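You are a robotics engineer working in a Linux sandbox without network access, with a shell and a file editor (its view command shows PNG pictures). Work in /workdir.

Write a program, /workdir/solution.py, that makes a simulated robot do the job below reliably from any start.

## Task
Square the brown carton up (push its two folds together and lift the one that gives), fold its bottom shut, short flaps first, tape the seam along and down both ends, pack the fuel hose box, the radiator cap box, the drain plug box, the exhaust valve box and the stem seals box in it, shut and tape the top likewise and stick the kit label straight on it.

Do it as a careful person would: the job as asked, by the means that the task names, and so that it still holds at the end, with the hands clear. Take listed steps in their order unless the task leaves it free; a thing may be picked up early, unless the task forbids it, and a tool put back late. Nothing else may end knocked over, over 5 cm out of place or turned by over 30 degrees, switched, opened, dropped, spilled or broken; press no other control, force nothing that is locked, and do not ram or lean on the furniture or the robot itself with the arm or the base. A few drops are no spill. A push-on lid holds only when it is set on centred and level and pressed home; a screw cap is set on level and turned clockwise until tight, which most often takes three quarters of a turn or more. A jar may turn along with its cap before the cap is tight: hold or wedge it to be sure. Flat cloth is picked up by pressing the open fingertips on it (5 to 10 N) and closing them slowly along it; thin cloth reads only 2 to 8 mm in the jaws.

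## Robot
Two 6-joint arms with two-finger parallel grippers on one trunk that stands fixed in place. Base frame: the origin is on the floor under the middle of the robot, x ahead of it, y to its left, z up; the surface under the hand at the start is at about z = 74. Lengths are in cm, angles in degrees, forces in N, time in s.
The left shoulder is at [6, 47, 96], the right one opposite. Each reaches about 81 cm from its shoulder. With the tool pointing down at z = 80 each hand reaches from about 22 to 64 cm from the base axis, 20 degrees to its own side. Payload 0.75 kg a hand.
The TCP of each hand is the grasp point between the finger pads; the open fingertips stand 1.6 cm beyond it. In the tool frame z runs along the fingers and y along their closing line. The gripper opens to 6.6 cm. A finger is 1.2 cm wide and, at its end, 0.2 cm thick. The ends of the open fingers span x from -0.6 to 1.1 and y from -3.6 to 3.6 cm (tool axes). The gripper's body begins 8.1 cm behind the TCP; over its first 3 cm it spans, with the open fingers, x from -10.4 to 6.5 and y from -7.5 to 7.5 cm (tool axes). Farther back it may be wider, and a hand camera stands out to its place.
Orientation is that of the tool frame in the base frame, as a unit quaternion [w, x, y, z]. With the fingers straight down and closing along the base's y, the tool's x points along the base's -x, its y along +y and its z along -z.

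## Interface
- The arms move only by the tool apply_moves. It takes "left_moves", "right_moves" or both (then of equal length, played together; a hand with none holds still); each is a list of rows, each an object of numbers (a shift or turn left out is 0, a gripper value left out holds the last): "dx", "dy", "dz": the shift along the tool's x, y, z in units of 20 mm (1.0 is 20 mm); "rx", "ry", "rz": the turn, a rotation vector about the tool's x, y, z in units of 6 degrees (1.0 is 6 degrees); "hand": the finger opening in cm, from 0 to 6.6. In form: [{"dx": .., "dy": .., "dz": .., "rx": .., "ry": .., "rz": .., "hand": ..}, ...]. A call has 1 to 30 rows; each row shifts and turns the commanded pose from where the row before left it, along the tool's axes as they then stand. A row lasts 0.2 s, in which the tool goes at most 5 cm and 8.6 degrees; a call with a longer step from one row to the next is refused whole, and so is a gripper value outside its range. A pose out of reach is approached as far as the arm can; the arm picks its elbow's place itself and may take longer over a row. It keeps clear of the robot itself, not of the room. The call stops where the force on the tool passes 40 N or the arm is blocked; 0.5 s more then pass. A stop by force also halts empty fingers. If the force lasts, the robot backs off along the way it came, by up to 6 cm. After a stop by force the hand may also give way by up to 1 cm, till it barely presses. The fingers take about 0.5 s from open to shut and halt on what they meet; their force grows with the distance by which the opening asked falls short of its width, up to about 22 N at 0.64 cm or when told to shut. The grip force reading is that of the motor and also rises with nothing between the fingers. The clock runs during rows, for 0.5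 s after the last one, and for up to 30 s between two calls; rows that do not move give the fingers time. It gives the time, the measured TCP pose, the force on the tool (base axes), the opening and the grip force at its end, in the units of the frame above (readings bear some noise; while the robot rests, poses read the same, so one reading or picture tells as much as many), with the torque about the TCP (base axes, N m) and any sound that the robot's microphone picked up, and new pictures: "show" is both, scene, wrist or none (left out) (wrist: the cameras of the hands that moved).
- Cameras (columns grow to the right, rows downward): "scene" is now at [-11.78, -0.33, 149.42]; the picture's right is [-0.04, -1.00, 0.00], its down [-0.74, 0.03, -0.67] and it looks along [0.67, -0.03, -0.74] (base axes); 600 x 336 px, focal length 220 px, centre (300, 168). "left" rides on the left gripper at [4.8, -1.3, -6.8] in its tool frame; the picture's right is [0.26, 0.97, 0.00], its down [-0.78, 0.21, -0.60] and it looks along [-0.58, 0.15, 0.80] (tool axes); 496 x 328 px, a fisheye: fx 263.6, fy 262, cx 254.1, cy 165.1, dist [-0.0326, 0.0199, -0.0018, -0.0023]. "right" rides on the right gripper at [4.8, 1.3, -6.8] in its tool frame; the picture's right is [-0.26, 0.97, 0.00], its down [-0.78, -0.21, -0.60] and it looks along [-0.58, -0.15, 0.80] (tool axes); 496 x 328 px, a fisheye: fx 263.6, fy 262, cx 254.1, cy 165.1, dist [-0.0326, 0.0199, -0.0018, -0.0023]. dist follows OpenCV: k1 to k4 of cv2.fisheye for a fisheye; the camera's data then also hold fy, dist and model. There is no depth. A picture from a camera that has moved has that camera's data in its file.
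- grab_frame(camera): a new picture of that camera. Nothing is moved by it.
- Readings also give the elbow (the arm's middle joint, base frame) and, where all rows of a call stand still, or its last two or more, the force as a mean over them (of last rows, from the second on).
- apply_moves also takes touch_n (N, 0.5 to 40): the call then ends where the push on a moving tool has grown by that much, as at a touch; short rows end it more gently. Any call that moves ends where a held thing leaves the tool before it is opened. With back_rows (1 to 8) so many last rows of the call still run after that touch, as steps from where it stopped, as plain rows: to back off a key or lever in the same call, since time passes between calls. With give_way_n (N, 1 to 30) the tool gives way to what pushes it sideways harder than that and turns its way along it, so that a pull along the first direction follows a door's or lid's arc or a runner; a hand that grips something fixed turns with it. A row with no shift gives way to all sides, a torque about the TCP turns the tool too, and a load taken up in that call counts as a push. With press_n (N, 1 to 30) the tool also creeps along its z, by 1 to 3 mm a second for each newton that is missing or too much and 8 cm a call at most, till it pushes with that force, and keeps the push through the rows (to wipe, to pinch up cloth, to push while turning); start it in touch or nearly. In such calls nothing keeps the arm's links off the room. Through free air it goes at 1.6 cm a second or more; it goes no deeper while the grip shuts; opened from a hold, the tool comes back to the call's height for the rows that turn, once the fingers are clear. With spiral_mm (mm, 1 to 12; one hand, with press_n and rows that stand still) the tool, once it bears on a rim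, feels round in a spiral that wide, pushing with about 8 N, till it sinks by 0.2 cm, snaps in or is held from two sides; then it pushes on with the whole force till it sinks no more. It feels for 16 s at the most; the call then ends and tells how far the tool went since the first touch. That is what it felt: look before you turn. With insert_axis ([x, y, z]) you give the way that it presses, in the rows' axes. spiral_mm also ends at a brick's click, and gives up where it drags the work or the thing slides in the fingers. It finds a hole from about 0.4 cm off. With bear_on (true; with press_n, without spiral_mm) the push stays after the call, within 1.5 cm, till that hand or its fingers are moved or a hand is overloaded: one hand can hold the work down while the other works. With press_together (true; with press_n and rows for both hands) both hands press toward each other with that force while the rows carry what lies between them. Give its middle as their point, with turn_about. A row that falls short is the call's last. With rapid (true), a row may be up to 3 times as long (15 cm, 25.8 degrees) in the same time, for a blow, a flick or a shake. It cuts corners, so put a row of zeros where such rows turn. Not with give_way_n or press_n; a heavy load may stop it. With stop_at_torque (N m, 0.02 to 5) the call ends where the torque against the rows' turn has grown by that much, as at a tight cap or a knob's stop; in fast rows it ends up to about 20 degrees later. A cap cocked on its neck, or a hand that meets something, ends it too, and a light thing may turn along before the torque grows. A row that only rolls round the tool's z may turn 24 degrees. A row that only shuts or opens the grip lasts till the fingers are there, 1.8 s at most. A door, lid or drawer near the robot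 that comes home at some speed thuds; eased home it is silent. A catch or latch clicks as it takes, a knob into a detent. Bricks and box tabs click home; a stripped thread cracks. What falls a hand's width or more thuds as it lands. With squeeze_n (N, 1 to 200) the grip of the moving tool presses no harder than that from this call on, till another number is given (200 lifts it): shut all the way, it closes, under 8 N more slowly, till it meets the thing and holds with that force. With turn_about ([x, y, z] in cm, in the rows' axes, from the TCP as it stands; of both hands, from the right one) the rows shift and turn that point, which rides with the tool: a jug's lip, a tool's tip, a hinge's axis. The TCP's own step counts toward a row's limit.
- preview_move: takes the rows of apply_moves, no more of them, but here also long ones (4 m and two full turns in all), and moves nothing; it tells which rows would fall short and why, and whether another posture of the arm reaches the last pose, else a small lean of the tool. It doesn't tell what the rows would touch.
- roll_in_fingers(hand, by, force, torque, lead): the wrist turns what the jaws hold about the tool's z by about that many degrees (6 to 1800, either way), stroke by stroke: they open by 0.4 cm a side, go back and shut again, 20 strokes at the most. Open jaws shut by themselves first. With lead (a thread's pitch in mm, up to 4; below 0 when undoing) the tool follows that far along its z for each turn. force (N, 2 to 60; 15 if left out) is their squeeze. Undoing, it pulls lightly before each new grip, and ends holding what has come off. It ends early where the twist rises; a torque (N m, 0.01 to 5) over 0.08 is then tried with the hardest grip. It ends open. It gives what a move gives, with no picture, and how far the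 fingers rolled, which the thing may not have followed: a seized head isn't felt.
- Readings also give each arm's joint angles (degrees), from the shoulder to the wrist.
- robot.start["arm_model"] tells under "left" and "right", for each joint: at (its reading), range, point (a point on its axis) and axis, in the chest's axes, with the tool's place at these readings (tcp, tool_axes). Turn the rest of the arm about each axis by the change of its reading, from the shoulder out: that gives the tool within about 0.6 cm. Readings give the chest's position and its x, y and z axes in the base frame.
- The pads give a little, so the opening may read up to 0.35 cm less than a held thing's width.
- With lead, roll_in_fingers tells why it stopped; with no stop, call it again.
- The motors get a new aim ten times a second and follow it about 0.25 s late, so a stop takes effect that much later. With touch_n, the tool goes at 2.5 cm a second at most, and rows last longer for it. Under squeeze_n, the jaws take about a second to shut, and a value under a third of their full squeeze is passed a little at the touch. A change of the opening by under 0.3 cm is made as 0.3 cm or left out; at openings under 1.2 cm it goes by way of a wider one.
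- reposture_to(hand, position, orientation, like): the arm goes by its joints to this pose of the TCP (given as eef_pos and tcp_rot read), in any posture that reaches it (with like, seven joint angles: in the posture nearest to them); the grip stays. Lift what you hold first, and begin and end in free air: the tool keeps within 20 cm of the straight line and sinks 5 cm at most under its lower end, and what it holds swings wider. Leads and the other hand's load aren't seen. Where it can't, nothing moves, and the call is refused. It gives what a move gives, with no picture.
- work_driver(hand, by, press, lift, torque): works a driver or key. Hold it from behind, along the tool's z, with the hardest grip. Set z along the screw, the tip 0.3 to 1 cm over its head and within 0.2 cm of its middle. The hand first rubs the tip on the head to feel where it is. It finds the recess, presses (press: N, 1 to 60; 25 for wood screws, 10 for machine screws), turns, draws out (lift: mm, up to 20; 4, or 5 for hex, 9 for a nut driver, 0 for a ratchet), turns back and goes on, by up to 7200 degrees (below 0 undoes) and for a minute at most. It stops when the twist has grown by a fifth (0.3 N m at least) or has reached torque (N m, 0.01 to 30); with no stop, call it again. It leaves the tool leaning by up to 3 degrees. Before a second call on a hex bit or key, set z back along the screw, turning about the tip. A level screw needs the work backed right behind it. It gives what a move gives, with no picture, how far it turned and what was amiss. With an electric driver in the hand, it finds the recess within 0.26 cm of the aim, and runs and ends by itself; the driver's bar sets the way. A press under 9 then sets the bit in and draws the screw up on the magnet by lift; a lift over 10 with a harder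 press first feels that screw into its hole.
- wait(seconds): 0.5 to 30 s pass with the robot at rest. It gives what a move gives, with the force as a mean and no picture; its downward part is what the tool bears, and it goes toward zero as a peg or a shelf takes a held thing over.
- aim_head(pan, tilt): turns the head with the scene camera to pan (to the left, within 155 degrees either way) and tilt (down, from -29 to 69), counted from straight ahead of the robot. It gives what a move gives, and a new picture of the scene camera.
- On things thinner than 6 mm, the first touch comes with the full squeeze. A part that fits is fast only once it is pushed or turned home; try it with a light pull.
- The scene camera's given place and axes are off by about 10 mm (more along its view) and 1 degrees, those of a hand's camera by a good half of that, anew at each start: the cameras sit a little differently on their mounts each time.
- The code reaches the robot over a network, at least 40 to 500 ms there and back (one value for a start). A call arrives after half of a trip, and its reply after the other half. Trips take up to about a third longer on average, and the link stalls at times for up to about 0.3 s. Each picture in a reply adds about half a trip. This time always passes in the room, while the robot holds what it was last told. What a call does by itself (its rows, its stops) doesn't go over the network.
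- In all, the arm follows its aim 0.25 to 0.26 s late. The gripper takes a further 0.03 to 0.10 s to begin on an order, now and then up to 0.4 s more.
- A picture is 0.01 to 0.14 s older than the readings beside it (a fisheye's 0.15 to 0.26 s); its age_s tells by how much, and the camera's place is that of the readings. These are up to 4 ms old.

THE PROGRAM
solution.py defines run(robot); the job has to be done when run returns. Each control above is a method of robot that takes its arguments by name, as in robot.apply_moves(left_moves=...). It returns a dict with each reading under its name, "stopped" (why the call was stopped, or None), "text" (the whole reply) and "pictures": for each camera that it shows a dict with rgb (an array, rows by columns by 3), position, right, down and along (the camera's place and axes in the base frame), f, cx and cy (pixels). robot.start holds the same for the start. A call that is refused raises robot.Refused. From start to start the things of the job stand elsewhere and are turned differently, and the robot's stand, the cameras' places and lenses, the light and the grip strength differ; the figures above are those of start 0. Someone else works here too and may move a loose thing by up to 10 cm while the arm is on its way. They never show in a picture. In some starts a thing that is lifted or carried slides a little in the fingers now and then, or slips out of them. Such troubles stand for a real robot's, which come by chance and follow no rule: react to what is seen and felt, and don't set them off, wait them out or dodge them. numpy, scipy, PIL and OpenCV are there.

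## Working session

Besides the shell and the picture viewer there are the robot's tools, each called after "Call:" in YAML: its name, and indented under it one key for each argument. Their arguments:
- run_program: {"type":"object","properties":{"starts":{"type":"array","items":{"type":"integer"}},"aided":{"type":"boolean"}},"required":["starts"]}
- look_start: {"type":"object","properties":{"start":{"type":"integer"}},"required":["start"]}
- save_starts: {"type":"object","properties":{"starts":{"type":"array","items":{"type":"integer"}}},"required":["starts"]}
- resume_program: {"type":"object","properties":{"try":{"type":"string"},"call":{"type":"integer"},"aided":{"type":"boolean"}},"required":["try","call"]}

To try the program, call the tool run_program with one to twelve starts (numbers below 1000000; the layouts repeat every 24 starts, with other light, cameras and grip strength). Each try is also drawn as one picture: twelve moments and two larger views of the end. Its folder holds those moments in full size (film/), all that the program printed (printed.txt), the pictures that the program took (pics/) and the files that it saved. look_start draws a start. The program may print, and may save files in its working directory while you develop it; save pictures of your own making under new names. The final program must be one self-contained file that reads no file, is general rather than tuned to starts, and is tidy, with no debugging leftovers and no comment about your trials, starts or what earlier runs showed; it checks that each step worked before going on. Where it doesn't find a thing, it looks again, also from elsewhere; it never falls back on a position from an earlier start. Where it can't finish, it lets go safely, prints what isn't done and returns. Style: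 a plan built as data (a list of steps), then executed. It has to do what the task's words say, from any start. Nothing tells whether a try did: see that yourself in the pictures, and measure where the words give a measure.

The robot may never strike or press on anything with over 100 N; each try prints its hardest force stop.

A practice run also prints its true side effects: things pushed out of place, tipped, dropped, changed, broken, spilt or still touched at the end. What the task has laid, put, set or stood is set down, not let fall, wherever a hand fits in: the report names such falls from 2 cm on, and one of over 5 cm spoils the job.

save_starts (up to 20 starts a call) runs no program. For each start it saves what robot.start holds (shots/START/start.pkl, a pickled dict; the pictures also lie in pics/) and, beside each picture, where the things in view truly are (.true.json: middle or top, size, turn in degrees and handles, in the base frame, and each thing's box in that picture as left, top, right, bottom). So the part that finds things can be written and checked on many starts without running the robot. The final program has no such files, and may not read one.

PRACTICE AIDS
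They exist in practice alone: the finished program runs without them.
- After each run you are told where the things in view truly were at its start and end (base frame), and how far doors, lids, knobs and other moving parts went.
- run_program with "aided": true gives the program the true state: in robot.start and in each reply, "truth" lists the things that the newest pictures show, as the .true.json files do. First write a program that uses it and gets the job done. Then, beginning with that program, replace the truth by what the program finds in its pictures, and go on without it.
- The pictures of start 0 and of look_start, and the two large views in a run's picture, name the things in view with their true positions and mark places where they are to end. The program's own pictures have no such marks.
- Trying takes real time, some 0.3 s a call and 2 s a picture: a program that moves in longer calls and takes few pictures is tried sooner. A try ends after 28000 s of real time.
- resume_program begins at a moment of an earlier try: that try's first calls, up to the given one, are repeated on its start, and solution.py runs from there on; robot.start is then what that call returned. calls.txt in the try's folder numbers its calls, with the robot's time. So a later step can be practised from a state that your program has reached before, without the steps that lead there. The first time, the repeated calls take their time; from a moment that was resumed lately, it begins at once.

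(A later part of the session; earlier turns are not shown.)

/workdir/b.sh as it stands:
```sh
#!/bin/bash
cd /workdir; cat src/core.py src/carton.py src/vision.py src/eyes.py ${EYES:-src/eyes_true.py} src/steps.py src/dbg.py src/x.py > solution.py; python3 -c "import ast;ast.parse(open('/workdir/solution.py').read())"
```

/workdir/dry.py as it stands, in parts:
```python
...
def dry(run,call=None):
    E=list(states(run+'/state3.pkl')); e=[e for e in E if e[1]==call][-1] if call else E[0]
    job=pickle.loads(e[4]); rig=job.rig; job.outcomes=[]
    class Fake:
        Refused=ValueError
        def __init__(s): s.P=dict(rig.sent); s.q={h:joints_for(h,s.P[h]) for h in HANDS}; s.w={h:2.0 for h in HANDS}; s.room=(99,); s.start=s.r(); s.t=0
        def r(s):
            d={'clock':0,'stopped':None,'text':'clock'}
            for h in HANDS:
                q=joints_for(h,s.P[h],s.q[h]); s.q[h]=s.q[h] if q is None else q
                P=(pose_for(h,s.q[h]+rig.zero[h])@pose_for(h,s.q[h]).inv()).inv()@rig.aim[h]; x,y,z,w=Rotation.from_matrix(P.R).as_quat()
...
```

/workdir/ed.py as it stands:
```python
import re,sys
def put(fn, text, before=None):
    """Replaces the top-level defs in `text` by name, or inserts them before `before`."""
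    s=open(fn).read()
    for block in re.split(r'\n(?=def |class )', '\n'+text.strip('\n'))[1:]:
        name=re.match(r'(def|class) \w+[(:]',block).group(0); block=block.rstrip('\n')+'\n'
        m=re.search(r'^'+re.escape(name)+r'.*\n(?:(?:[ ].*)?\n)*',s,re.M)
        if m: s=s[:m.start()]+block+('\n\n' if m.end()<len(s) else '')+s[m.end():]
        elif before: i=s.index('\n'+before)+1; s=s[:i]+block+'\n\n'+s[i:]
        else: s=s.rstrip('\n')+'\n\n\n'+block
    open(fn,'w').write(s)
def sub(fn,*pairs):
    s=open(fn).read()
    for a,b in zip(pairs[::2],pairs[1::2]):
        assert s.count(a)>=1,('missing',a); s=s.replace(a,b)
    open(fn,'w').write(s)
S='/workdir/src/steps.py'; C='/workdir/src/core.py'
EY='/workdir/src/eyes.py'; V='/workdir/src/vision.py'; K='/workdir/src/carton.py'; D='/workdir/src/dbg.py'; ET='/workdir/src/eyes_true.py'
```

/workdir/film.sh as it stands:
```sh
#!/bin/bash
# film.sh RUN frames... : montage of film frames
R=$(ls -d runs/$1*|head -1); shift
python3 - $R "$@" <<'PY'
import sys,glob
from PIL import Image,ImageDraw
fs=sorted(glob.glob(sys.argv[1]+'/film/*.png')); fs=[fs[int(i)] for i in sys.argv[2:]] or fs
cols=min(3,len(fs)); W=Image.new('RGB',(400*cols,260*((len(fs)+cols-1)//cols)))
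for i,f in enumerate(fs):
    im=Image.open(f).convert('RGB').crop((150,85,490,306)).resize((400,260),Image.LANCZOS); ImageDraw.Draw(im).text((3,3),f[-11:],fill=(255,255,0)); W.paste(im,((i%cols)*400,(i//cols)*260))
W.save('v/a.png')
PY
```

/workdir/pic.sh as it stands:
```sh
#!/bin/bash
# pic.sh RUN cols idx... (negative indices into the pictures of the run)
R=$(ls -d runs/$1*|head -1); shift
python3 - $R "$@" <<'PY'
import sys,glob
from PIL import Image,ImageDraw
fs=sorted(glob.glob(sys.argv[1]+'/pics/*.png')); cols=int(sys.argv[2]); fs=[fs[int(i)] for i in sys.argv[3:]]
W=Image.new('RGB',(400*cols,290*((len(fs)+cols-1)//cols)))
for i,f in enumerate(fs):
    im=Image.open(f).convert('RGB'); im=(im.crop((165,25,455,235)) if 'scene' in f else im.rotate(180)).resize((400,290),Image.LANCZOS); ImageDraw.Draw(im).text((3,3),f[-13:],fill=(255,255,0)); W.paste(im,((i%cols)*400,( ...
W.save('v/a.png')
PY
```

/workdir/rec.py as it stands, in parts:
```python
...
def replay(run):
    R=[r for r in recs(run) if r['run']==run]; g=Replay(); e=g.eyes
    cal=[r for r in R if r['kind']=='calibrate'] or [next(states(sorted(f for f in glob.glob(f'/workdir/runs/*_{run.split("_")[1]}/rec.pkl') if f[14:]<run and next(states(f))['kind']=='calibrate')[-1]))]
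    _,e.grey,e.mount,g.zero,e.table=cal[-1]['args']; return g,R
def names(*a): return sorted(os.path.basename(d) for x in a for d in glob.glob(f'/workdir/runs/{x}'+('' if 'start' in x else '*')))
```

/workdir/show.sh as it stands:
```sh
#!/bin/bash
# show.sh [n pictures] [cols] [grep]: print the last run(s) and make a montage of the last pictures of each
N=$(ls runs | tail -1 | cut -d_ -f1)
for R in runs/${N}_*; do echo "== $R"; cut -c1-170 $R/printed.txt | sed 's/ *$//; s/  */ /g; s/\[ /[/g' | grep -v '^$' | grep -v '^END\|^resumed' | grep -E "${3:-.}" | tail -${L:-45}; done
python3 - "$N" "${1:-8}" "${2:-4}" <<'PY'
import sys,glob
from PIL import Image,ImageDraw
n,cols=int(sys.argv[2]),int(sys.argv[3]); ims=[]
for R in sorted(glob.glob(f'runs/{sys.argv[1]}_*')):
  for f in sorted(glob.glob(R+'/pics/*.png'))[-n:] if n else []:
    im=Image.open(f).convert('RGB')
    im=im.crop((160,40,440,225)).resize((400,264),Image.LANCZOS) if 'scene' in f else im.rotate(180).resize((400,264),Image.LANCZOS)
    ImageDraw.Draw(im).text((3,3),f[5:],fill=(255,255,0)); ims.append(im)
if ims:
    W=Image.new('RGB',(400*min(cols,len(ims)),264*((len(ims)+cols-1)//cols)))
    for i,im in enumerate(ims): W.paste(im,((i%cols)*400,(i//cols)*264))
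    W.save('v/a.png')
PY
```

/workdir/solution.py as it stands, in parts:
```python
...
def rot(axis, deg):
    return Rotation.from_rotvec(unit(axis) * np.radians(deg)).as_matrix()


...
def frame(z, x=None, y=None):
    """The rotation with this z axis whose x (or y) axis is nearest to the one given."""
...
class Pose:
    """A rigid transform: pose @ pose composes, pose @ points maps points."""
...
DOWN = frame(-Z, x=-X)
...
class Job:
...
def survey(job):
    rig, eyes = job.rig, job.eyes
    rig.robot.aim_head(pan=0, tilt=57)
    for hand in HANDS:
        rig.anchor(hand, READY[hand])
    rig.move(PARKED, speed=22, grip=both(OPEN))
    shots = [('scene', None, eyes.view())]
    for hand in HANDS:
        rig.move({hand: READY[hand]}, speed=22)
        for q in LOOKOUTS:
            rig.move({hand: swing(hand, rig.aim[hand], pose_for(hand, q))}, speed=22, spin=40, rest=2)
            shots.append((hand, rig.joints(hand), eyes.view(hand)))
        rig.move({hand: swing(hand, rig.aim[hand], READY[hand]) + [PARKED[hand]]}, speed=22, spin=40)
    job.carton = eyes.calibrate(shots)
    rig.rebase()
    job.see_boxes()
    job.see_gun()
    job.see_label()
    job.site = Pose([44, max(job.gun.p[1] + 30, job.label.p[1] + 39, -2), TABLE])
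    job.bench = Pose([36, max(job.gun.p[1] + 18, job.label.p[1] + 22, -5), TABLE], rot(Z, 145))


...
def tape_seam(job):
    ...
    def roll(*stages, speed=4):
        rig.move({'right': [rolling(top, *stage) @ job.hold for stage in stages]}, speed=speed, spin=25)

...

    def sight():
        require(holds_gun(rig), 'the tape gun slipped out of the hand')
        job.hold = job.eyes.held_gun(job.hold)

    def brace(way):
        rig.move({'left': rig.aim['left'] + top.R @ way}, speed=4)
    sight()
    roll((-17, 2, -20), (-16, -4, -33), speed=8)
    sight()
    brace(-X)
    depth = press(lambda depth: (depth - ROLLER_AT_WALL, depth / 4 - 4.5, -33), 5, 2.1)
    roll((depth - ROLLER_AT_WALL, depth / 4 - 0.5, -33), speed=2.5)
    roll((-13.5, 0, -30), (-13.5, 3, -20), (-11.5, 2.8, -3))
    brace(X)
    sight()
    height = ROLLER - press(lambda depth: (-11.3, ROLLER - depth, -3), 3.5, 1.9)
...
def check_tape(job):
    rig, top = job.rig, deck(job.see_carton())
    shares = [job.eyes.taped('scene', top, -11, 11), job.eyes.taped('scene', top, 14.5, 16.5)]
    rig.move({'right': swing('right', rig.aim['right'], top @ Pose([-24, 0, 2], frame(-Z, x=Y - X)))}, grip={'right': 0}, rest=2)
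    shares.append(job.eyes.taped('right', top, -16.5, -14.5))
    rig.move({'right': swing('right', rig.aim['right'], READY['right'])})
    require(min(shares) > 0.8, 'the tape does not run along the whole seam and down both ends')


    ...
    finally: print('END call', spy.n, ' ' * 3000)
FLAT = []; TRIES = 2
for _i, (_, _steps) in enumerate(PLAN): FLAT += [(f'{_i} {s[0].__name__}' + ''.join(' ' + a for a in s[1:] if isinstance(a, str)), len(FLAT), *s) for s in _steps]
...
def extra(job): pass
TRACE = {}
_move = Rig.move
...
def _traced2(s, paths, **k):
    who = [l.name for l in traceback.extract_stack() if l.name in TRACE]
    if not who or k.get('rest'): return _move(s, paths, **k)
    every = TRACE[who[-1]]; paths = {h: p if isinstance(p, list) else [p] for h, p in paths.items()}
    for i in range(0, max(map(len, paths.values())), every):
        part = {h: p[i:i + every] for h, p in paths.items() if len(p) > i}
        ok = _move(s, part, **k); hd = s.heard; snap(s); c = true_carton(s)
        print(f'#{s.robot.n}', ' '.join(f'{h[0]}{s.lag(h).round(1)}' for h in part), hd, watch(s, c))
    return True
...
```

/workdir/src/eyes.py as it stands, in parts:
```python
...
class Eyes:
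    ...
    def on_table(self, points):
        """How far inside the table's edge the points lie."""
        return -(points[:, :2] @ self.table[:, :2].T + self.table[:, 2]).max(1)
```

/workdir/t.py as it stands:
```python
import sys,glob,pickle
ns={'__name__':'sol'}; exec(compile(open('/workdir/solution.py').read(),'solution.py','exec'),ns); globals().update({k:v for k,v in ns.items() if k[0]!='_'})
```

Call:
resume_program:
  try: "094_start2"
  call: 310
  aided: true

```text
start 2: the program ran to its end; ended at 787 s after 78 calls; force stops 0; side effects: none; picture: runs/097_start2/film.png
truly, at the start (base frame, cm): brown carton middle [47.2, 3.3, 74.2], turned -96.0 degrees; fuel hose box middle [49.7, 32.6, 76.0], turned -1.0 degrees; brown carton inside top [42.7, 3.8, 82.8], turned -96.0 degrees; radiator cap box middle [42.2, 21.4, 76.0], turned -96.0 degrees; drain plug box middle [32.1, 23.6, 75.3], turned -151.0 degrees; exhaust valve box middle [61.5, 33.3, 75.4], turned -142.0 degrees; stem seals box middle [51.0, 25.0, 75.1], turned 68.0 degrees; kit label middle [58.5, -45.5, 81.5], turned -90.0 degrees; brown carton back bottom flap middle [36.0, -12.6, 75.2], turned to 0.0 degrees (shut 90.0, open 0.0); brown carton back wall middle [45.3, -13.6, 75.2], turned to 178.0 degrees (shut 90.0, open 0.0); brown carton front bottom flap middle [37.8, 4.3, 74.2], turned to 0.0 degrees (shut 90.0, open 0.0); brown carton left bottom flap middle [38.6, 7.8, 74.9], turned to 0.0 degrees (shut 90.0, open 0.0); brown carton left wall middle [47.5, 6.8, 74.9], turned to 2.0 degrees (shut 90.0, open 0.0); brown carton back top flap middle [54.6, -14.6, 75.2], turned to 0.0 degrees (shut 90.0, open 0.0); brown carton left top flap middle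 [56.5, 5.8, 74.9], turned to 0.0 degrees (shut 90.0, open 0.0); brown carton front top flap middle [56.5, 2.2, 74.2], turned to 0.0 degrees (shut 90.0, open 0.0)
truly, at the end (base frame, cm): brown carton middle [36.4, -16.1, 87.6], turned -24.0 degrees; fuel hose box middle [49.6, 48.2, 76.0], turned 1.0 degrees; brown carton inside top [39.9, -8.2, 92.1], turned -24.0 degrees; radiator cap box middle [49.4, 60.6, 76.0], turned -90.0 degrees; drain plug box middle [35.5, 52.1, 75.3], turned -180.0 degrees; exhaust valve box middle [35.2, 62.1, 75.4], turned -180.0 degrees; stem seals box middle [59.4, 58.4, 75.1], turned 90.0 degrees; kit label middle [58.5, -45.5, 81.5], turned -90.0 degrees; brown carton front bottom flap middle [38.2, -12.2, 92.7], turned to 90.4 degrees (shut 90.0, open 0.0); red tape gun middle [34.9, -44.7, 76.9], turned 91.0 degrees; brown carton left bottom flap middle [32.9, -5.3, 91.7], turned to 97.6 degrees (shut 90.0, open 0.0); brown carton front top flap middle [36.5, -16.1, 78.3], turned to 1.2 degrees (shut 90.0, open 0.0); brown carton back bottom flap middle [42.2, -4.5, 92.7], turned to 90.4 degrees (shut 90.0, open 0.0); brown carton left wall middle [29.1, -3.4, 87.6], turned to 87.9 degrees (shut 90.0, open 0.0); brown carton back wall middle [44.0, -0.5, 87.6], turned to 92.1 degrees (shut 90.0, open 0.0); brown carton left top flap middle [29.1, -3.4, 78.7], turned to 0.0 degrees (shut 90.0, open 0.0)
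truly, parts that move: brown carton back bottom flap turns from 90 (shut) to 0 (open) degrees: 0 at the start, 0 to 90.5 on the way, 90.4 at the end; brown carton back wall turns from 90 (shut) to 0 (open) degrees: 178 at the start, 91.7 to 178 on the way, 92.1 at the end; brown carton front bottom flap turns from 90 (shut) to 0 (open) degrees: 0 at the start, 0 to 90.5 on the way, 90.4 at the end; brown carton left bottom flap turns from 90 (shut) to 0 (open) degrees: 0 at the start, 0 to 97.7 on the way, 97.6 at the end; brown carton left wall turns from 90 (shut) to 0 (open) degrees: 2 at the start, 2 to 88.3 on the way, 87.9 at the end; brown carton back top flap turns from 90 (shut) to 0 (open) degrees: 0 at the start, -5 to 0.9 on the way, -5 at the end; brown carton left top flap turns from 90 (shut) to 0 (open) degrees: 0 at the start, 0 to 0 on the way, 0 at the end; brown carton front top flap turns from 90 (shut) to 0 (open) degrees: 0 at the start, 0 to 5.9 on the way, 1.2 at the end
```

```bash
cd /workdir && cut -c1-260 runs/097*/printed.txt | sed 's/  */ /g' | head -14
```

```text
resumed 0.06000000000000805 (310, 11) ../094_start2/state3.pkl
 gun at [-18.9 0.4 4.3] eye [-0.4 0.8 -0.5] hold [ 3.1 18.2 0. ] -57 0.64
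 gun at [-16.5 -1.5 -3.6] eye [-0.1 1.1 -0.6] hold [ 3. 18.3 0.1] -58 0.64
 tape_seam:1260 l e [-0.1 -0.6 2.6] F [-6 8 14] w6.6 
 !! stop at call 317 row 5 (right hand): the arm was blocked; the commanded pose is n
 cmd [ 63.3 -18.3 106.7] [ 62.6 -18. 106.7] [ 62. -17.7 106.6] [ 61.4 -17.5 106.5] [ 60.8 -17.2 106.4] was [64.45, -18.63, 102.53] is [62.96, -18.45, 96.33] [2.2, 0.6, -2.9] 1.7
TROUBLE tape_seam:1261 press:1249 press:296 a move was stopped: stopped in row 5 (right hand): the arm was blocked; the commanded pose is now the measured
 T: p [39.2 -7.5 87.6] yaw 156 tilt 180 sq 88 B[f90 b90 l98] T[] 
@337 t675 withdrawn
 T: p [39.2 -7.5 87.6] yaw 156 tilt 180 sq 88 B[f90 b90 l98] T[] 
@340 t675 3 turn_for_taping
@340 t675 3 fold_short_flaps
 push_long_flaps:1467 l e [ 0.3 -0.3 2.2] F [ 4 -3 15] w2.9 r e [0.3 0.5 2.1] F [ 1 1 17] w2.9 
 T: p [39.2 -7.4 87.6] yaw 156 tilt 180 sq 88 B[f90 b90 l98] T[] 
```

```bash
cd /workdir && for s in 1 2 4 5; do echo == $s; sed -n '/2 true_up$/,/3 take_gun$/p' runs/094_start$s/printed.txt | grep -E 'T:|^@' | cut -c1-100 | sed 's/  */ /g; s/tilt 180//' | head -13; done; python3 - <<'E'
from rec import *
for run in names('094'):
    g,R=replay(run); print(g.eyes.on_table(np.array([[20,-10,0],[20,0,0]])))
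E
```

```text
== 1
@153 t294 2 true_up
 T: p [38. 2.6 87.6] yaw 89  sq 86 B[] T[] 
 T: p [37.9 2.6 87.6] yaw 89  sq 86 B[] T[] 
 T: p [36.2 -5. 87.6] yaw 146  sq 86 B[] T[] 
@169 t316 3 turn_for_taping
 T: p [36.2 -5. 87.6] yaw 146  sq 86 B[] T[] 
 T: p [35.8 -4.9 87.6] yaw 145  sq 88 B[r107 l107] T[] 
@185 t342 3 fold_short_flaps
 T: p [35.8 -5. 87.6] yaw 151  sq 88 B[f90 b90 l98] T[f2] 
@191 t354 3 push_long_flaps
 T: p [35.7 -5.3 87.6] yaw 150  sq 88 B[f90 b90 l98] T[f4] 
@199 t370 3 hold_seam
@206 t397 3 take_gun
== 2
@166 t331 2 true_up
 T: p [35.9 1.5 87.6] yaw 89  sq 86 B[] T[] 
 T: p [35.9 1.5 87.6] yaw 89  sq 86 B[] T[] 
 T: p [36. -5.2 87.6] yaw 146  sq 84 B[] T[] 
@182 t352 3 turn_for_taping
 T: p [36. -5.2 87.6] yaw 146  sq 84 B[] T[] 
 T: p [36.1 -5.3 87.6] yaw 146  sq 88 B[r108 l108] T[] 
@198 t381 3 fold_short_flaps
 T: p [35.6 -5.1 87.6] yaw 151  sq 88 B[f90 b90 l98] T[f3] 
@204 t393 3 push_long_flaps
 T: p [35.4 -5.4 87.6] yaw 151  sq 88 B[f90 b90 l98] T[f5] 
@212 t409 3 hold_seam
@219 t436 3 take_gun
== 4
@154 t319 2 true_up
 T: p [36.2 2.5 87.6] yaw 90  sq 86 B[] T[] 
 T: p [36.2 2.5 87.6] yaw 90  sq 86 B[] T[] 
 T: p [35.6 -4.4 87.6] yaw 147  sq 84 B[] T[] 
@170 t342 3 turn_for_taping
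 T: p [35.6 -4.3 87.6] yaw 147  sq 84 B[] T[] 
 T: p [35.6 -4.2 87.6] yaw 148  sq 88 B[r110 l110] T[] 
@186 t372 3 fold_short_flaps
 T: p [35.7 -4.4 87.6] yaw 152  sq 88 B[f90 b90 l98] T[f3] EYE [ 0.7 -0.2 0. 0.9 1.4
@192 t385 3 push_long_flaps
 T: p [35.3 -5.2 87.6] yaw 152  sq 88 B[f89 r96 b90 l96] T[f9] EYE [ 0.5 -0.2 0.1 0.7 
@200 t403 3 hold_seam
@211 t442 3 take_gun
== 5
@140 t271 2 true_up
 T: p [36.2 2.3 87.6] yaw 90  sq 86 B[] T[] 
 T: p [36.2 2.3 87.6] yaw 90  sq 86 B[] T[] 
 T: p [36.5 -4.2 87.6] yaw 148  sq 85 B[] T[] 
@156 t293 3 turn_for_taping
 T: p [36.5 -4.2 87.6] yaw 148  sq 85 B[] T[] 
 T: p [36.5 -4. 87.6] yaw 148  sq 88 B[r105 l105] T[] 
@172 t320 3 fold_short_flaps
 T: p [36.8 -3.9 87.6] yaw 152  sq 88 B[f91 b91 l104] T[] EYE [ 0.2 -0.7 0. 0. 
@178 t332 3 push_long_flaps
 T: p [36.7 -4.1 87.6] yaw 152  sq 88 B[f90 r103 b91 l104] T[f3] EYE [-0.1 -0.5 0.1 0.
@186 t349 3 hold_seam
@193 t376 3 take_gun
[-2. -2.]
[-6. -6.]
[-3. -3.]
[-1.7 -1.6]
```

```bash
cd /workdir && python3 - <<'E'
from ed import *
sub(S,"top @ Pose([-24, 0, 2], frame(-Z, x=Y - X)))}, grip={'right': 0}, rest=2)","top @ Pose([-21, 9, 6], rot(Z, -30) @ DOWN))}, rest=2)",
"roll((-17, 2, -20), (-16, -4, -33), speed=8)","roll((-17, 2, -15), (-16, -4, -25), speed=8)","TABLE], rot(Z, 145))","TABLE], rot(Z, 140))")
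E
./b.sh; sed -i 's/job=pickle.loads(e\[4\]); rig=job.rig;/job=pickle.loads(e[4]); job.bench.R=rot(Z,float(os.environ.get("H",140))); rig=job.rig;/' dry.py; ./dry.py 094; H=134 ./dry.py 094_start1;  sed -i "s/TRIES = 2/TRIES = 1/" solution.py
```

```text
DRY FAIL 094_start1 10 fold_long_top_flaps the right hand cannot reach [ 22. -16.  89.] [  61.4   -5.5  153.9  175.6   22.8 -154.8] ["fold_long_top_flaps:1478 push_long_flaps(job, ['right'], 3)", 'push_long_flaps:1465 rig.move({hand: [corner[hand], top @ start[hand]] for hand in hands}, ']
DRY FAIL 094_start2 10 fold_long_top_flaps the right hand cannot reach [ 22. -16.  89.] [  61.4   -5.5  153.9  175.6   22.8 -154.8] ["fold_long_top_flaps:1478 push_long_flaps(job, ['right'], 3)", 'push_long_flaps:1465 rig.move({hand: [corner[hand], top @ start[hand]] for hand in hands}, ']
DRY FAIL 094_start4 10 fold_long_top_flaps the right hand cannot reach [ 22. -16.  89.] [  61.4   -5.5  153.9  175.6   22.8 -154.8] ["fold_long_top_flaps:1478 push_long_flaps(job, ['right'], 3)", 'push_long_flaps:1465 rig.move({hand: [corner[hand], top @ start[hand]] for hand in hands}, ']
DRY FAIL 094_start5 10 fold_long_top_flaps the right hand cannot reach [ 22. -16.  89.] [  61.4   -5.5  153.9  175.6   22.8 -154.8] ["fold_long_top_flaps:1478 push_long_flaps(job, ['right'], 3)", 'push_long_flaps:1465 rig.move({hand: [corner[hand], top @ start[hand]] for hand in hands}, ']
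DRY FAIL 094_start1 10 fold_long_top_flaps the right hand cannot reach [ 25. -18.  89.] [  55.4   -6.6  155.3  175.7   23.  -154.9] ["fold_long_top_flaps:1478 push_long_flaps(job, ['right'], 3)", 'push_long_flaps:1465 rig.move({hand: [corner[hand], top @ start[hand]] for hand in hands}, ']
```

Call:
resume_program:
  try: "094_start1"
  call: 252
  aided: true

```text
start 1: the program ran to its end; ended at 554 s after 31 calls; force stops 1, the hardest at 40 N; side effects: none; picture: runs/098_start1/film.png
truly, at the start (base frame, cm): fuel hose box middle [43.6, 32.1, 76.0], turned -37.0 degrees; brown carton inside top [41.0, -3.5, 82.8], turned -104.0 degrees; radiator cap box middle [38.1, 45.1, 76.0], turned 112.0 degrees; drain plug box middle [34.7, 22.9, 75.3], turned 1.0 degrees; exhaust valve box middle [52.3, 15.8, 75.4], turned 106.0 degrees; stem seals box middle [31.3, 31.8, 75.1], turned 11.0 degrees; kit label middle [55.9, -44.1, 81.5], turned -66.0 degrees; brown carton back wall middle [41.4, -21.1, 75.2], turned to 178.0 degrees (shut 90.0, open 0.0); brown carton back bottom flap middle [32.2, -18.8, 75.2], turned to 0.0 degrees (shut 90.0, open 0.0); brown carton front bottom flap middle [36.3, -2.3, 74.2], turned to 0.0 degrees (shut 90.0, open 0.0); brown carton back top flap middle [50.5, -23.3, 75.2], turned to 0.0 degrees (shut 90.0, open 0.0); brown carton left wall middle [46.2, -1.1, 74.9], turned to 2.0 degrees (shut 90.0, open 0.0); brown carton left bottom flap middle [37.5, 1.0, 74.9], turned to 0.0 degrees (shut 90.0, open 0.0); brown carton front top flap middle [54.5, -6.8, 74.2], turned to 0.0 degrees (shut 90.0, open 0.0); brown carton left top flap middle [54.9, -3.3, 74.9], turned to 0.0 degrees (shut 90.0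, open 0.0); red tape gun middle [37.1, -47.2, 76.9], turned 70.0 degrees
truly, at the end (base frame, cm): brown carton middle [32.9, -13.9, 87.6], turned -38.0 degrees; fuel hose box middle [46.4, 55.5, 76.0], turned 0.0 degrees; brown carton inside top [38.3, -7.1, 92.1], turned -38.0 degrees; radiator cap box middle [38.1, 45.1, 76.0], turned 112.0 degrees; drain plug box middle [50.3, 39.6, 75.3], turned 0.0 degrees; exhaust valve box middle [58.5, 53.5, 75.4], turned 90.0 degrees; stem seals box middle [30.6, 55.7, 75.1], turned 0.0 degrees; kit label middle [55.9, -44.1, 81.5], turned -66.0 degrees; brown carton front bottom flap middle [35.6, -10.5, 92.7], turned to 90.4 degrees (shut 90.0, open 0.0); red tape gun middle [37.0, -47.5, 76.9], turned 71.0 degrees; brown carton front top flap middle [32.9, -13.8, 78.3], turned to 0.4 degrees (shut 90.0, open 0.0); brown carton back bottom flap middle [41.5, -4.0, 92.7], turned to 90.3 degrees (shut 90.0, open 0.0); brown carton left bottom flap middle [32.3, -2.4, 91.8], turned to 96.8 degrees (shut 90.0, open 0.0); brown carton right top flap middle [48.1, -14.8, 78.7], turned to 0.3 degrees (shut 90.0, open 0.0); brown carton left wall middle [29.0, 0.3, 87.6], turned to 88.0 degrees (shut 90.0, open 0.0); brown carton back wall middle [44.2, -0.6, 87.6], turned to 92.0 degrees (shut 90.0, open 0.0)
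truly, parts that move: brown carton back wall turns from 90 (shut) to 0 (open) degrees: 178 at the start, 92 to 178 on the way, 92 at the end; brown carton back bottom flap turns from 90 (shut) to 0 (open) degrees: 0 at the start, 0 to 90.3 on the way, 90.3 at the end; brown carton front bottom flap turns from 90 (shut) to 0 (open) degrees: 0 at the start, 0 to 90.4 on the way, 90.4 at the end; brown carton back top flap turns from 90 (shut) to 0 (open) degrees: 0 at the start, 0 to 4 on the way, 0.9 at the end; brown carton left wall turns from 90 (shut) to 0 (open) degrees: 2 at the start, 2 to 88 on the way, 88 at the end; brown carton left bottom flap turns from 90 (shut) to 0 (open) degrees: 0 at the start, 0 to 97.7 on the way, 96.8 at the end; brown carton front top flap turns from 90 (shut) to 0 (open) degrees: 0 at the start, -8.1 to 1.3 on the way, 0.4 at the end; brown carton left top flap turns from 90 (shut) to 0 (open) degrees: 0 at the start, -0.1 to 0 on the way, -0.1 at the end
```

```bash
cd /workdir && L=90 ./show.sh 0
```

```text
== runs/098_start1
 T: p [37.1 -6.2 87.6] yaw 153 tilt 180 sq 88 B[f90 b90 l98] T[]
 taped -11 1.0
 taped 14.5 1.0
 taped -16.5 1.0
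@260 t508 3 check_tape
 T: p [37.1 -6.2 87.6] yaw 153 tilt 180 sq 88 B[f90 b90 l98] T[]
 T: p [37.1 -6.2 87.6] yaw 154 tilt 180 sq 88 B[f90 r93 b90 l98] T[]
 turn_over:1327 l e [1. 1. -0.1] F [-1 12 2] w0.0 r e [-0.3 -0.5 -0.4] F [-9 -10 2] w0.0
 turn_over:1328 l e [1.1 1.1 -0.7] F [3 7 -4] w0.0 r e [-0.2 -0.4 -0.4] F [-5 -6 -4] w0.0
 !! stop at call 272 row 12 (right hand): the force on the tool passed its limit at 4
TROUBLE turn_over:1331 press:296 a move was stopped: stopped in row 12 (right hand): the force on the tool passed its limit at 40 N (the readin
 withdraw:1505 l e [0.2 0.2 0. ] F [0 2 0] w2.0 r e [0. 0.2 1. ] F [-2 -2 9] w1.8
 T: p [38.5 -7.2 87.6] yaw 142 tilt 180 sq 88 B[f90 b90 l97] T[]
@283 t550 withdrawn
GAVE UP
```

```bash
cd /workdir && grep -l "turn_over" runs/*/printed.txt | tr '\n' ' '; ls runs/098_start1/ runs/081_start6; grep -h -B1 -A12 "turn_over:" runs/081_start6/printed.txt | cut -c1-150 | head -20;  ./film.sh 098 6 7 8 9 10 11
```

```text
runs/071_start6/printed.txt runs/072_start6/printed.txt runs/073_start6/printed.txt runs/081_start6/printed.txt runs/085_start1/printed.txt runs/085_start2/printed.txt runs/085_start3/printed.txt runs/086_start2/printed.txt runs/098_start1/printed.txt runs/081_start6:
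calls.txt
film
film.png
pics
printed.txt
rec.pkl
solution.py
state3.pkl

runs/098_start1/:
calls.txt
film
film.png
pics
printed.txt
rec.pkl
solution.py
state3.pkl
     T: p [35.5 -6.3 87.6] yaw 155 tilt 180 sq 88 B[f91 r107 b91 l107] T[b-5]
  turn_over:814 l e [ 0.8  1.  -0.6] F [ 0 13  2] w0.0  r e [-0.  -0.5  0. ] F [ -6 -14   7] w0.0   
  turn_over:814 l e [ 1.2  1.3 -0.6] F [ 0 16  2] w0.0  r e [-0.  -0.7 -0. ] F [ -8 -18   6] w0.0   
  turn_over:815 l e [ 1.2  1.1 -1.1] F [ 4  9 -4] w0.0  r e [ 0.1 -0.4 -0.3] F [ -3 -10  -3] w0.0   
  turn_over:816 l e [ 1.6  1.4 -0.8] F [ 5  8 -1] w0.0  r e [-0.2 -0.2 -0.5] F [-4 -5 -1] w0.0   
  turn_over:817 l e [ 1.4  1.4 -0.7] F [ 8 11  1] w0.0  r e [-0.3 -0.3 -0.4] F [-4 -9  3] w0.0   
  turn_over:817 l e [ 1.3  1.4 -0.8] F [ 3 10  1] w0.0  r e [-0.4 -0.3 -0.4] F [ -5 -10   3] w0.0   
  turn_over:817 l e [ 1.2  1.4 -0.6] F [ 2 10  2] w0.0  r e [-0.5 -0.4 -0.5] F [ -7 -11   5] w0.0   
  turn_over:817 l e [ 1.2  1.5 -0.7] F [ 0 11  2] w0.0  r e [-0.5 -0.4 -0.5] F [ -7 -11   3] w0.0   
  turn_over:817 l e [ 1.3  1.4 -0.6] F [-1 12  2] w0.0  r e [-0.5 -0.4 -0.5] F [ -6 -10   5] w0.0   
  turn_over:817 l e [ 1.3  1.4 -0.5] F [ 1 12  2] w0.0  r e [-0.4 -0.4 -0.5] F [ -6 -11   4] w0.0   
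  turn_over:817 l e [ 1.4  1.4 -0.5] F [ 0 12  2] w0.0  r e [-0.5 -0.4 -0.5] F [ -7 -10   5] w0.0   
     T: p [38.7 -5.6 79.2] yaw 151 tilt 0 sq 88 B[f91 r106 b90 l107] T[]
@187 t366 turn the carton over
     T: p [38.7 -5.6 79.2] yaw 151 tilt 0 sq 88 B[f91 r106 b90 l107] T[]
  spread_flaps:839 l e [-1.  -1.2  0.5] F [-2 -5  6] w6.6  r e [0.1 0.4 0.5] F [0 3 8] w6.6   
     T: p [38.6 -5.9 79.2] yaw 151 tilt 0 sq 88 B[f91 r106 b90 l107] T[f-30 b-29]
@192 t376 spread the long top flaps
     T: p [38.6 -5.9 79.2] yaw 151 tilt 0 sq 88 B[f91 r106 b90 l106] T[f-30 b-29]
  spread_flaps:839 l e [ 0.5 -0.   0.4] F [ 4 -7  3] w6.6  r e [-0.5  0.9  0.6] F [-8 -2  2] w6.6   
```

View /workdir/v/a.png

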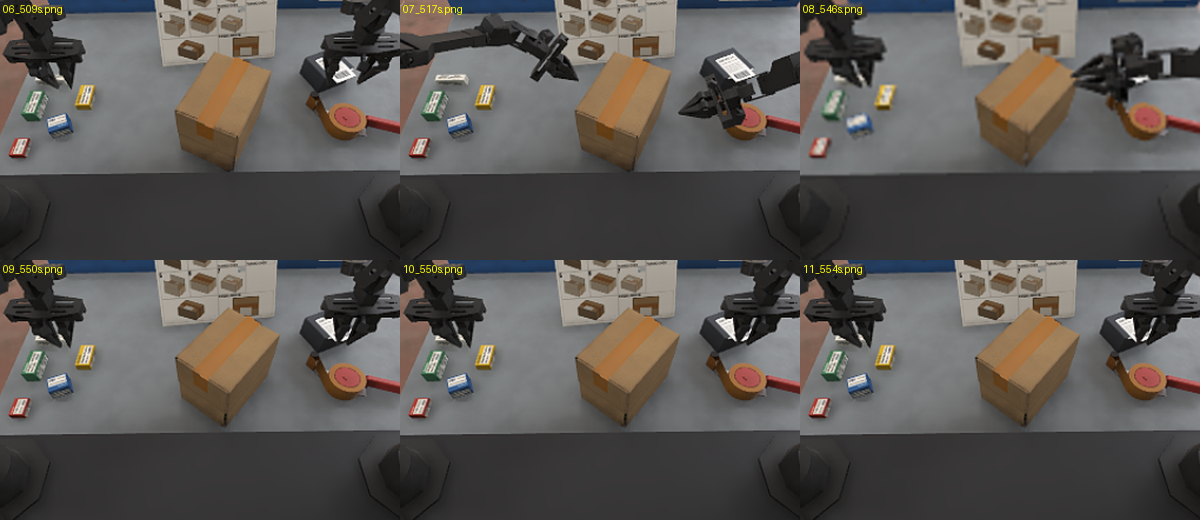

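```bash
cd /workdir && sed -n '/^def on_spit/,/^def spreading/p' runs/081_start6/solution.py; grep -h '^#' runs/07[123]_start6/printed.txt runs/086_start2/printed.txt | sed 's/  */ /g; s/ sq.*//' | head -50; sed -i "s/^TRACE = {}/TRACE = {'turn_over': 1}/; s/^UNTIL = .*/UNTIL = '4 spread'/" solution.py; python3 - <<'E'
from ed import *
sub('solution.py',"    if not who or k.get('rest')","    if not who or k.get('rest') or k.get('speed', 15) > 8")
E
```

```text
def on_spit(axle, depth, spin):
    """The shut fingertips pressed this deep into both long walls, and spun this far on their points."""
    return {hand: axle @ tip_at(OUTWARD[hand, 'long'] * (WIDTH / 2 + CARD - depth),
                                rot(Y, roll) @ leaning(-OUTWARD[hand, 'long'], 62) @ rot(Z, SIDE[hand] * (spin - 130)))
            for hand, roll in zip(HANDS, (15, -45))}


def turn_over(job):
    """Lifts the carton between two fingertips, near its open end, so that its weight swings it upright."""
    rig = job.rig

    def axle(carton):
        pose = carton.pose
        return Pose(pose @ (4.3 * Z), rot(Z, 145 + wrap(heading(pose.R[:, 1]) - 55, 180))) @ Pose(1.2 * pose.R[2, 2] * X)
    for _ in range(4):
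        here = axle(job.approach(lambda carton: {hand: swing(hand, rig.aim[hand], pose + 6 * Z)
                                                 for hand, pose in on_spit(axle(carton), -6, 0).items()}, grip=both(0)))
        rig.move(on_spit(here, -3, 0))
        depth = rig.press(lambda depth: on_spit(here, depth, 0), 0.5, 3, 1)
        rig.move(on_spit(here + 13 * Z, depth, 40), speed=4)
        rig.move(through([on_spit(job.bench @ Pose([-3, 0, 21]), depth, spin) for spin in range(60, 150, 20)]), speed=6)
        drop = rig.press(lambda drop: on_spit(job.bench @ Pose([2, 0, -drop]), depth, 140), -11.5, -8, 0.5)
        there = job.bench @ Pose([2, 0, -drop])
        rig.move(on_spit(there, -3, 140), speed=4)
        rig.move({hand: swing(hand, rig.aim[hand].back(4) + 9 * Z, READY[hand]) for hand in HANDS})
        turned = [job.carton.carried(there @ Pose(R=rot(Y, turn)) @ here.inv()) for turn in (180, 90, 0, -90)]
        if job.see_carton(turned).pose.R[2, 2] > 0.7:
            return
    raise Trouble('the carton could not be turned over')


def spreading(hand, kind, angle, off):
#246 l[0.2 0.2 0.1] r[ 0.1 0.2 -0.1] p [35.6 -5.3 87.6] yaw 153 tilt 180
#248 l[0.1 0.1 0.1] r[ 0.1 0.3 -0.1] p [35.6 -5.3 87.6] yaw 153 tilt 180
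#250 l[0.1 0.1 0.2] r[-0.1 0.2 -0. ] p [35.6 -5.3 87.6] yaw 153 tilt 180
#252 l[0.1 0.1 0.2] r[-0. 0.2 0.1] p [35.6 -5.3 87.6] yaw 153 tilt 180
#254 l[0.2 0.2 0.2] r[0.1 0.2 0.1] p [35.6 -5.3 87.6] yaw 153 tilt 180
#256 l[0.1 0.2 0.2] r[0.1 0.1 0.1] p [35.6 -5.3 87.6] yaw 153 tilt 180
#258 l[0.1 0.2 0.1] r[0.1 0.1 0. ] p [35.6 -5.3 87.6] yaw 153 tilt 180
#260 l[0.1 0.1 0.2] r[0. 0.1 0.1] p [35.6 -5.3 87.6] yaw 153 tilt 180
#262 l[0.1 0.2 0.1] r[-0. 0.1 0.1] p [35.6 -5.3 87.6] yaw 153 tilt 180
#264 l[0.2 0.1 0.1] r[ 0.1 0.1 -0. ] p [35.6 -5.3 87.6] yaw 153 tilt 180
#266 l[0.1 0.2 0.1] r[-0. 0.1 0.1] p [35.6 -5.3 87.6] yaw 153 tilt 180
#268 l[-0. 0.1 0.2] r[-0. 0.2 0.1] p [35.6 -5.3 87.6] yaw 153 tilt 180
#273 l[-0.2 0. 0.3] r[-0.1 -0. 0.1] p [35.6 -5.2 87.6] yaw 153 tilt 180
#275 l[ 1.1 0.9 -0. ] r[-0.3 -0.2 -0.4] p [35.8 -4.9 87.6] yaw 154 tilt 180
#277 l[ 1.4 1.2 -0.1] r[-0.4 -0.4 -0.5] p [35.9 -4.8 87.6] yaw 153 tilt 180
#279 l[ 0.1 -0. 0.1] r[0. 0.1 0. ] p [36. -4.8 87.6] yaw 154 tilt 180
#281 l[0.2 0. 0.2] r[0.1 0.2 0.2] p [36. -4.8 87.6] yaw 154 tilt 180
#283 l[0.2 0.1 0.2] r[0. 0.1 0. ] p [36. -4.8 87.6] yaw 154 tilt 180
#285 l[0.2 0.1 0.2] r[-0. 0.2 0. ] p [36. -4.8 87.6] yaw 154 tilt 180
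#287 l[0.2 0. 0.2] r[-0. 0.2 0. ] p [36. -4.8 87.6] yaw 154 tilt 180
#289 l[0.3 0. 0.1] r[-0. 0.2 -0. ] p [36. -4.8 87.6] yaw 154 tilt 180
```

Call:
resume_program:
  try: "098_start1"
  call: 260
  aided: true

```text
start 1: the program ran to its end; ended at 557 s after 32 calls; force stops 1, the hardest at 40 N; side effects: none; picture: runs/099_start1/film.png
truly, at the start (base frame, cm): fuel hose box middle [43.6, 32.1, 76.0], turned -37.0 degrees; brown carton inside top [41.0, -3.5, 82.8], turned -104.0 degrees; radiator cap box middle [38.1, 45.1, 76.0], turned 112.0 degrees; drain plug box middle [34.7, 22.9, 75.3], turned 1.0 degrees; exhaust valve box middle [52.3, 15.8, 75.4], turned 106.0 degrees; stem seals box middle [31.3, 31.8, 75.1], turned 11.0 degrees; kit label middle [55.9, -44.1, 81.5], turned -66.0 degrees; brown carton back wall middle [41.4, -21.1, 75.2], turned to 178.0 degrees (shut 90.0, open 0.0); brown carton back bottom flap middle [32.2, -18.8, 75.2], turned to 0.0 degrees (shut 90.0, open 0.0); brown carton front bottom flap middle [36.3, -2.3, 74.2], turned to 0.0 degrees (shut 90.0, open 0.0); brown carton back top flap middle [50.5, -23.3, 75.2], turned to 0.0 degrees (shut 90.0, open 0.0); brown carton left wall middle [46.2, -1.1, 74.9], turned to 2.0 degrees (shut 90.0, open 0.0); brown carton left bottom flap middle [37.5, 1.0, 74.9], turned to 0.0 degrees (shut 90.0, open 0.0); brown carton front top flap middle [54.5, -6.8, 74.2], turned to 0.0 degrees (shut 90.0, open 0.0); brown carton left top flap middle [54.9, -3.3, 74.9], turned to 0.0 degrees (shut 90.0, open 0.0); red tape gun middle [37.1, -47.2, 76.9], turned 70.0 degrees
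truly, at the end (base frame, cm): brown carton middle [34.2, -14.6, 87.6], turned -31.0 degrees; fuel hose box middle [46.4, 55.5, 76.0], turned 0.0 degrees; brown carton inside top [38.7, -7.2, 92.1], turned -31.0 degrees; radiator cap box middle [38.1, 45.1, 76.0], turned 112.0 degrees; drain plug box middle [50.3, 39.6, 75.3], turned 0.0 degrees; exhaust valve box middle [58.5, 53.5, 75.4], turned 90.0 degrees; stem seals box middle [30.6, 55.7, 75.1], turned 0.0 degrees; kit label middle [55.9, -44.1, 81.5], turned -66.0 degrees; brown carton front bottom flap middle [36.4, -10.9, 92.7], turned to 90.4 degrees (shut 90.0, open 0.0); red tape gun middle [37.0, -47.5, 76.9], turned 71.0 degrees; brown carton front top flap middle [34.2, -14.6, 78.3], turned to 0.2 degrees (shut 90.0, open 0.0); brown carton left bottom flap middle [32.1, -3.4, 91.8], turned to 96.6 degrees (shut 90.0, open 0.0); brown carton back bottom flap middle [41.5, -3.8, 92.7], turned to 90.3 degrees (shut 90.0, open 0.0); brown carton right top flap middle [49.3, -13.7, 78.7], turned to 0.3 degrees (shut 90.0, open 0.0); brown carton left wall middle [28.5, -1.0, 87.6], turned to 88.0 degrees (shut 90.0, open 0.0); brown carton back wall middle [43.7, -0.1, 87.6], turned to 92.0 degrees (shut 90.0, open 0.0)
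truly, parts that move: brown carton back wall turns from 90 (shut) to 0 (open) degrees: 178 at the start, 92 to 178 on the way, 92 at the end; brown carton back bottom flap turns from 90 (shut) to 0 (open) degrees: 0 at the start, 0 to 90.3 on the way, 90.3 at the end; brown carton front bottom flap turns from 90 (shut) to 0 (open) degrees: 0 at the start, 0 to 90.4 on the way, 90.4 at the end; brown carton back top flap turns from 90 (shut) to 0 (open) degrees: 0 at the start, 0 to 2.2 on the way, 0.7 at the end; brown carton left wall turns from 90 (shut) to 0 (open) degrees: 2 at the start, 2 to 88 on the way, 88 at the end; brown carton left bottom flap turns from 90 (shut) to 0 (open) degrees: 0 at the start, 0 to 97.7 on the way, 96.6 at the end; brown carton front top flap turns from 90 (shut) to 0 (open) degrees: 0 at the start, -7.1 to 1.5 on the way, 0.2 at the end; brown carton left top flap turns from 90 (shut) to 0 (open) degrees: 0 at the start, -0.1 to 0 on the way, -0.1 at the end
```

```bash
cd /workdir && L=90 ./show.sh 0 | sed 's/ sq.*//'; ls runs/099*/pics/*.png | wc -l; ./pic.sh 099 4 7 8 9 10 11 12
```

```text
== runs/099_start1
 T: p [37.1 -6.2 87.6] yaw 153 tilt 180
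 T: p [37.1 -6.2 87.6] yaw 154 tilt 180
#270 l[1.1 1. -0.2] r[-0.3 -0.5 -0.4] p [37.3 -6. 87.6] yaw 154 tilt 180
 turn_over:1327 l e [1.1 1. -0.2] F [0 12 1] w0.0 r e [-0.3 -0.5 -0.4] F [-7 -12 2] w0.0
#272 l[1.1 1.1 -0.8] r[-0.2 -0.3 -0.4] p [37.8 -6.2 93.6] yaw 154 tilt 177
 turn_over:1328 l e [1.1 1.1 -0.8] F [4 7 -4] w0.0 r e [-0.2 -0.3 -0.4] F [-5 -8 -4] w0.0
#274 l[1. 1.1 -0.4] r[-0.1 -0.2 -0.2] p [38.5 -6.3 92.4] yaw 145 tilt 177
#276 l[0.7 0.5 -0.4] r[0. -0.1 -0.1] p [38.8 -8.2 87.6] yaw 148 tilt 180
#278 l[0.2 0.1 -0.3] r[-0. -0. 0.] p [38.8 -8.2 87.6] yaw 148 tilt 180
#280 l[0.2 0.1 -0.2] r[-0. 0. 0.] p [38.8 -8.2 87.6] yaw 148 tilt 180
 !! stop at call 281 row 12 (right hand): the force on the tool passed its limit at 4
TROUBLE turn_over:1331 press:296 a move was stopped: stopped in row 12 (right hand): the force on the tool passed its limit at 40 N (the readin
 withdraw:1505 l e [0.2 0.1 -0. ] F [3 -1 1] w2.0 r e [0.1 0.1 0.9] F [-2 0 9] w1.8
 T: p [38.9 -7.4 87.6] yaw 149 tilt 180
@292 t553 withdrawn
GAVE UP
15
```

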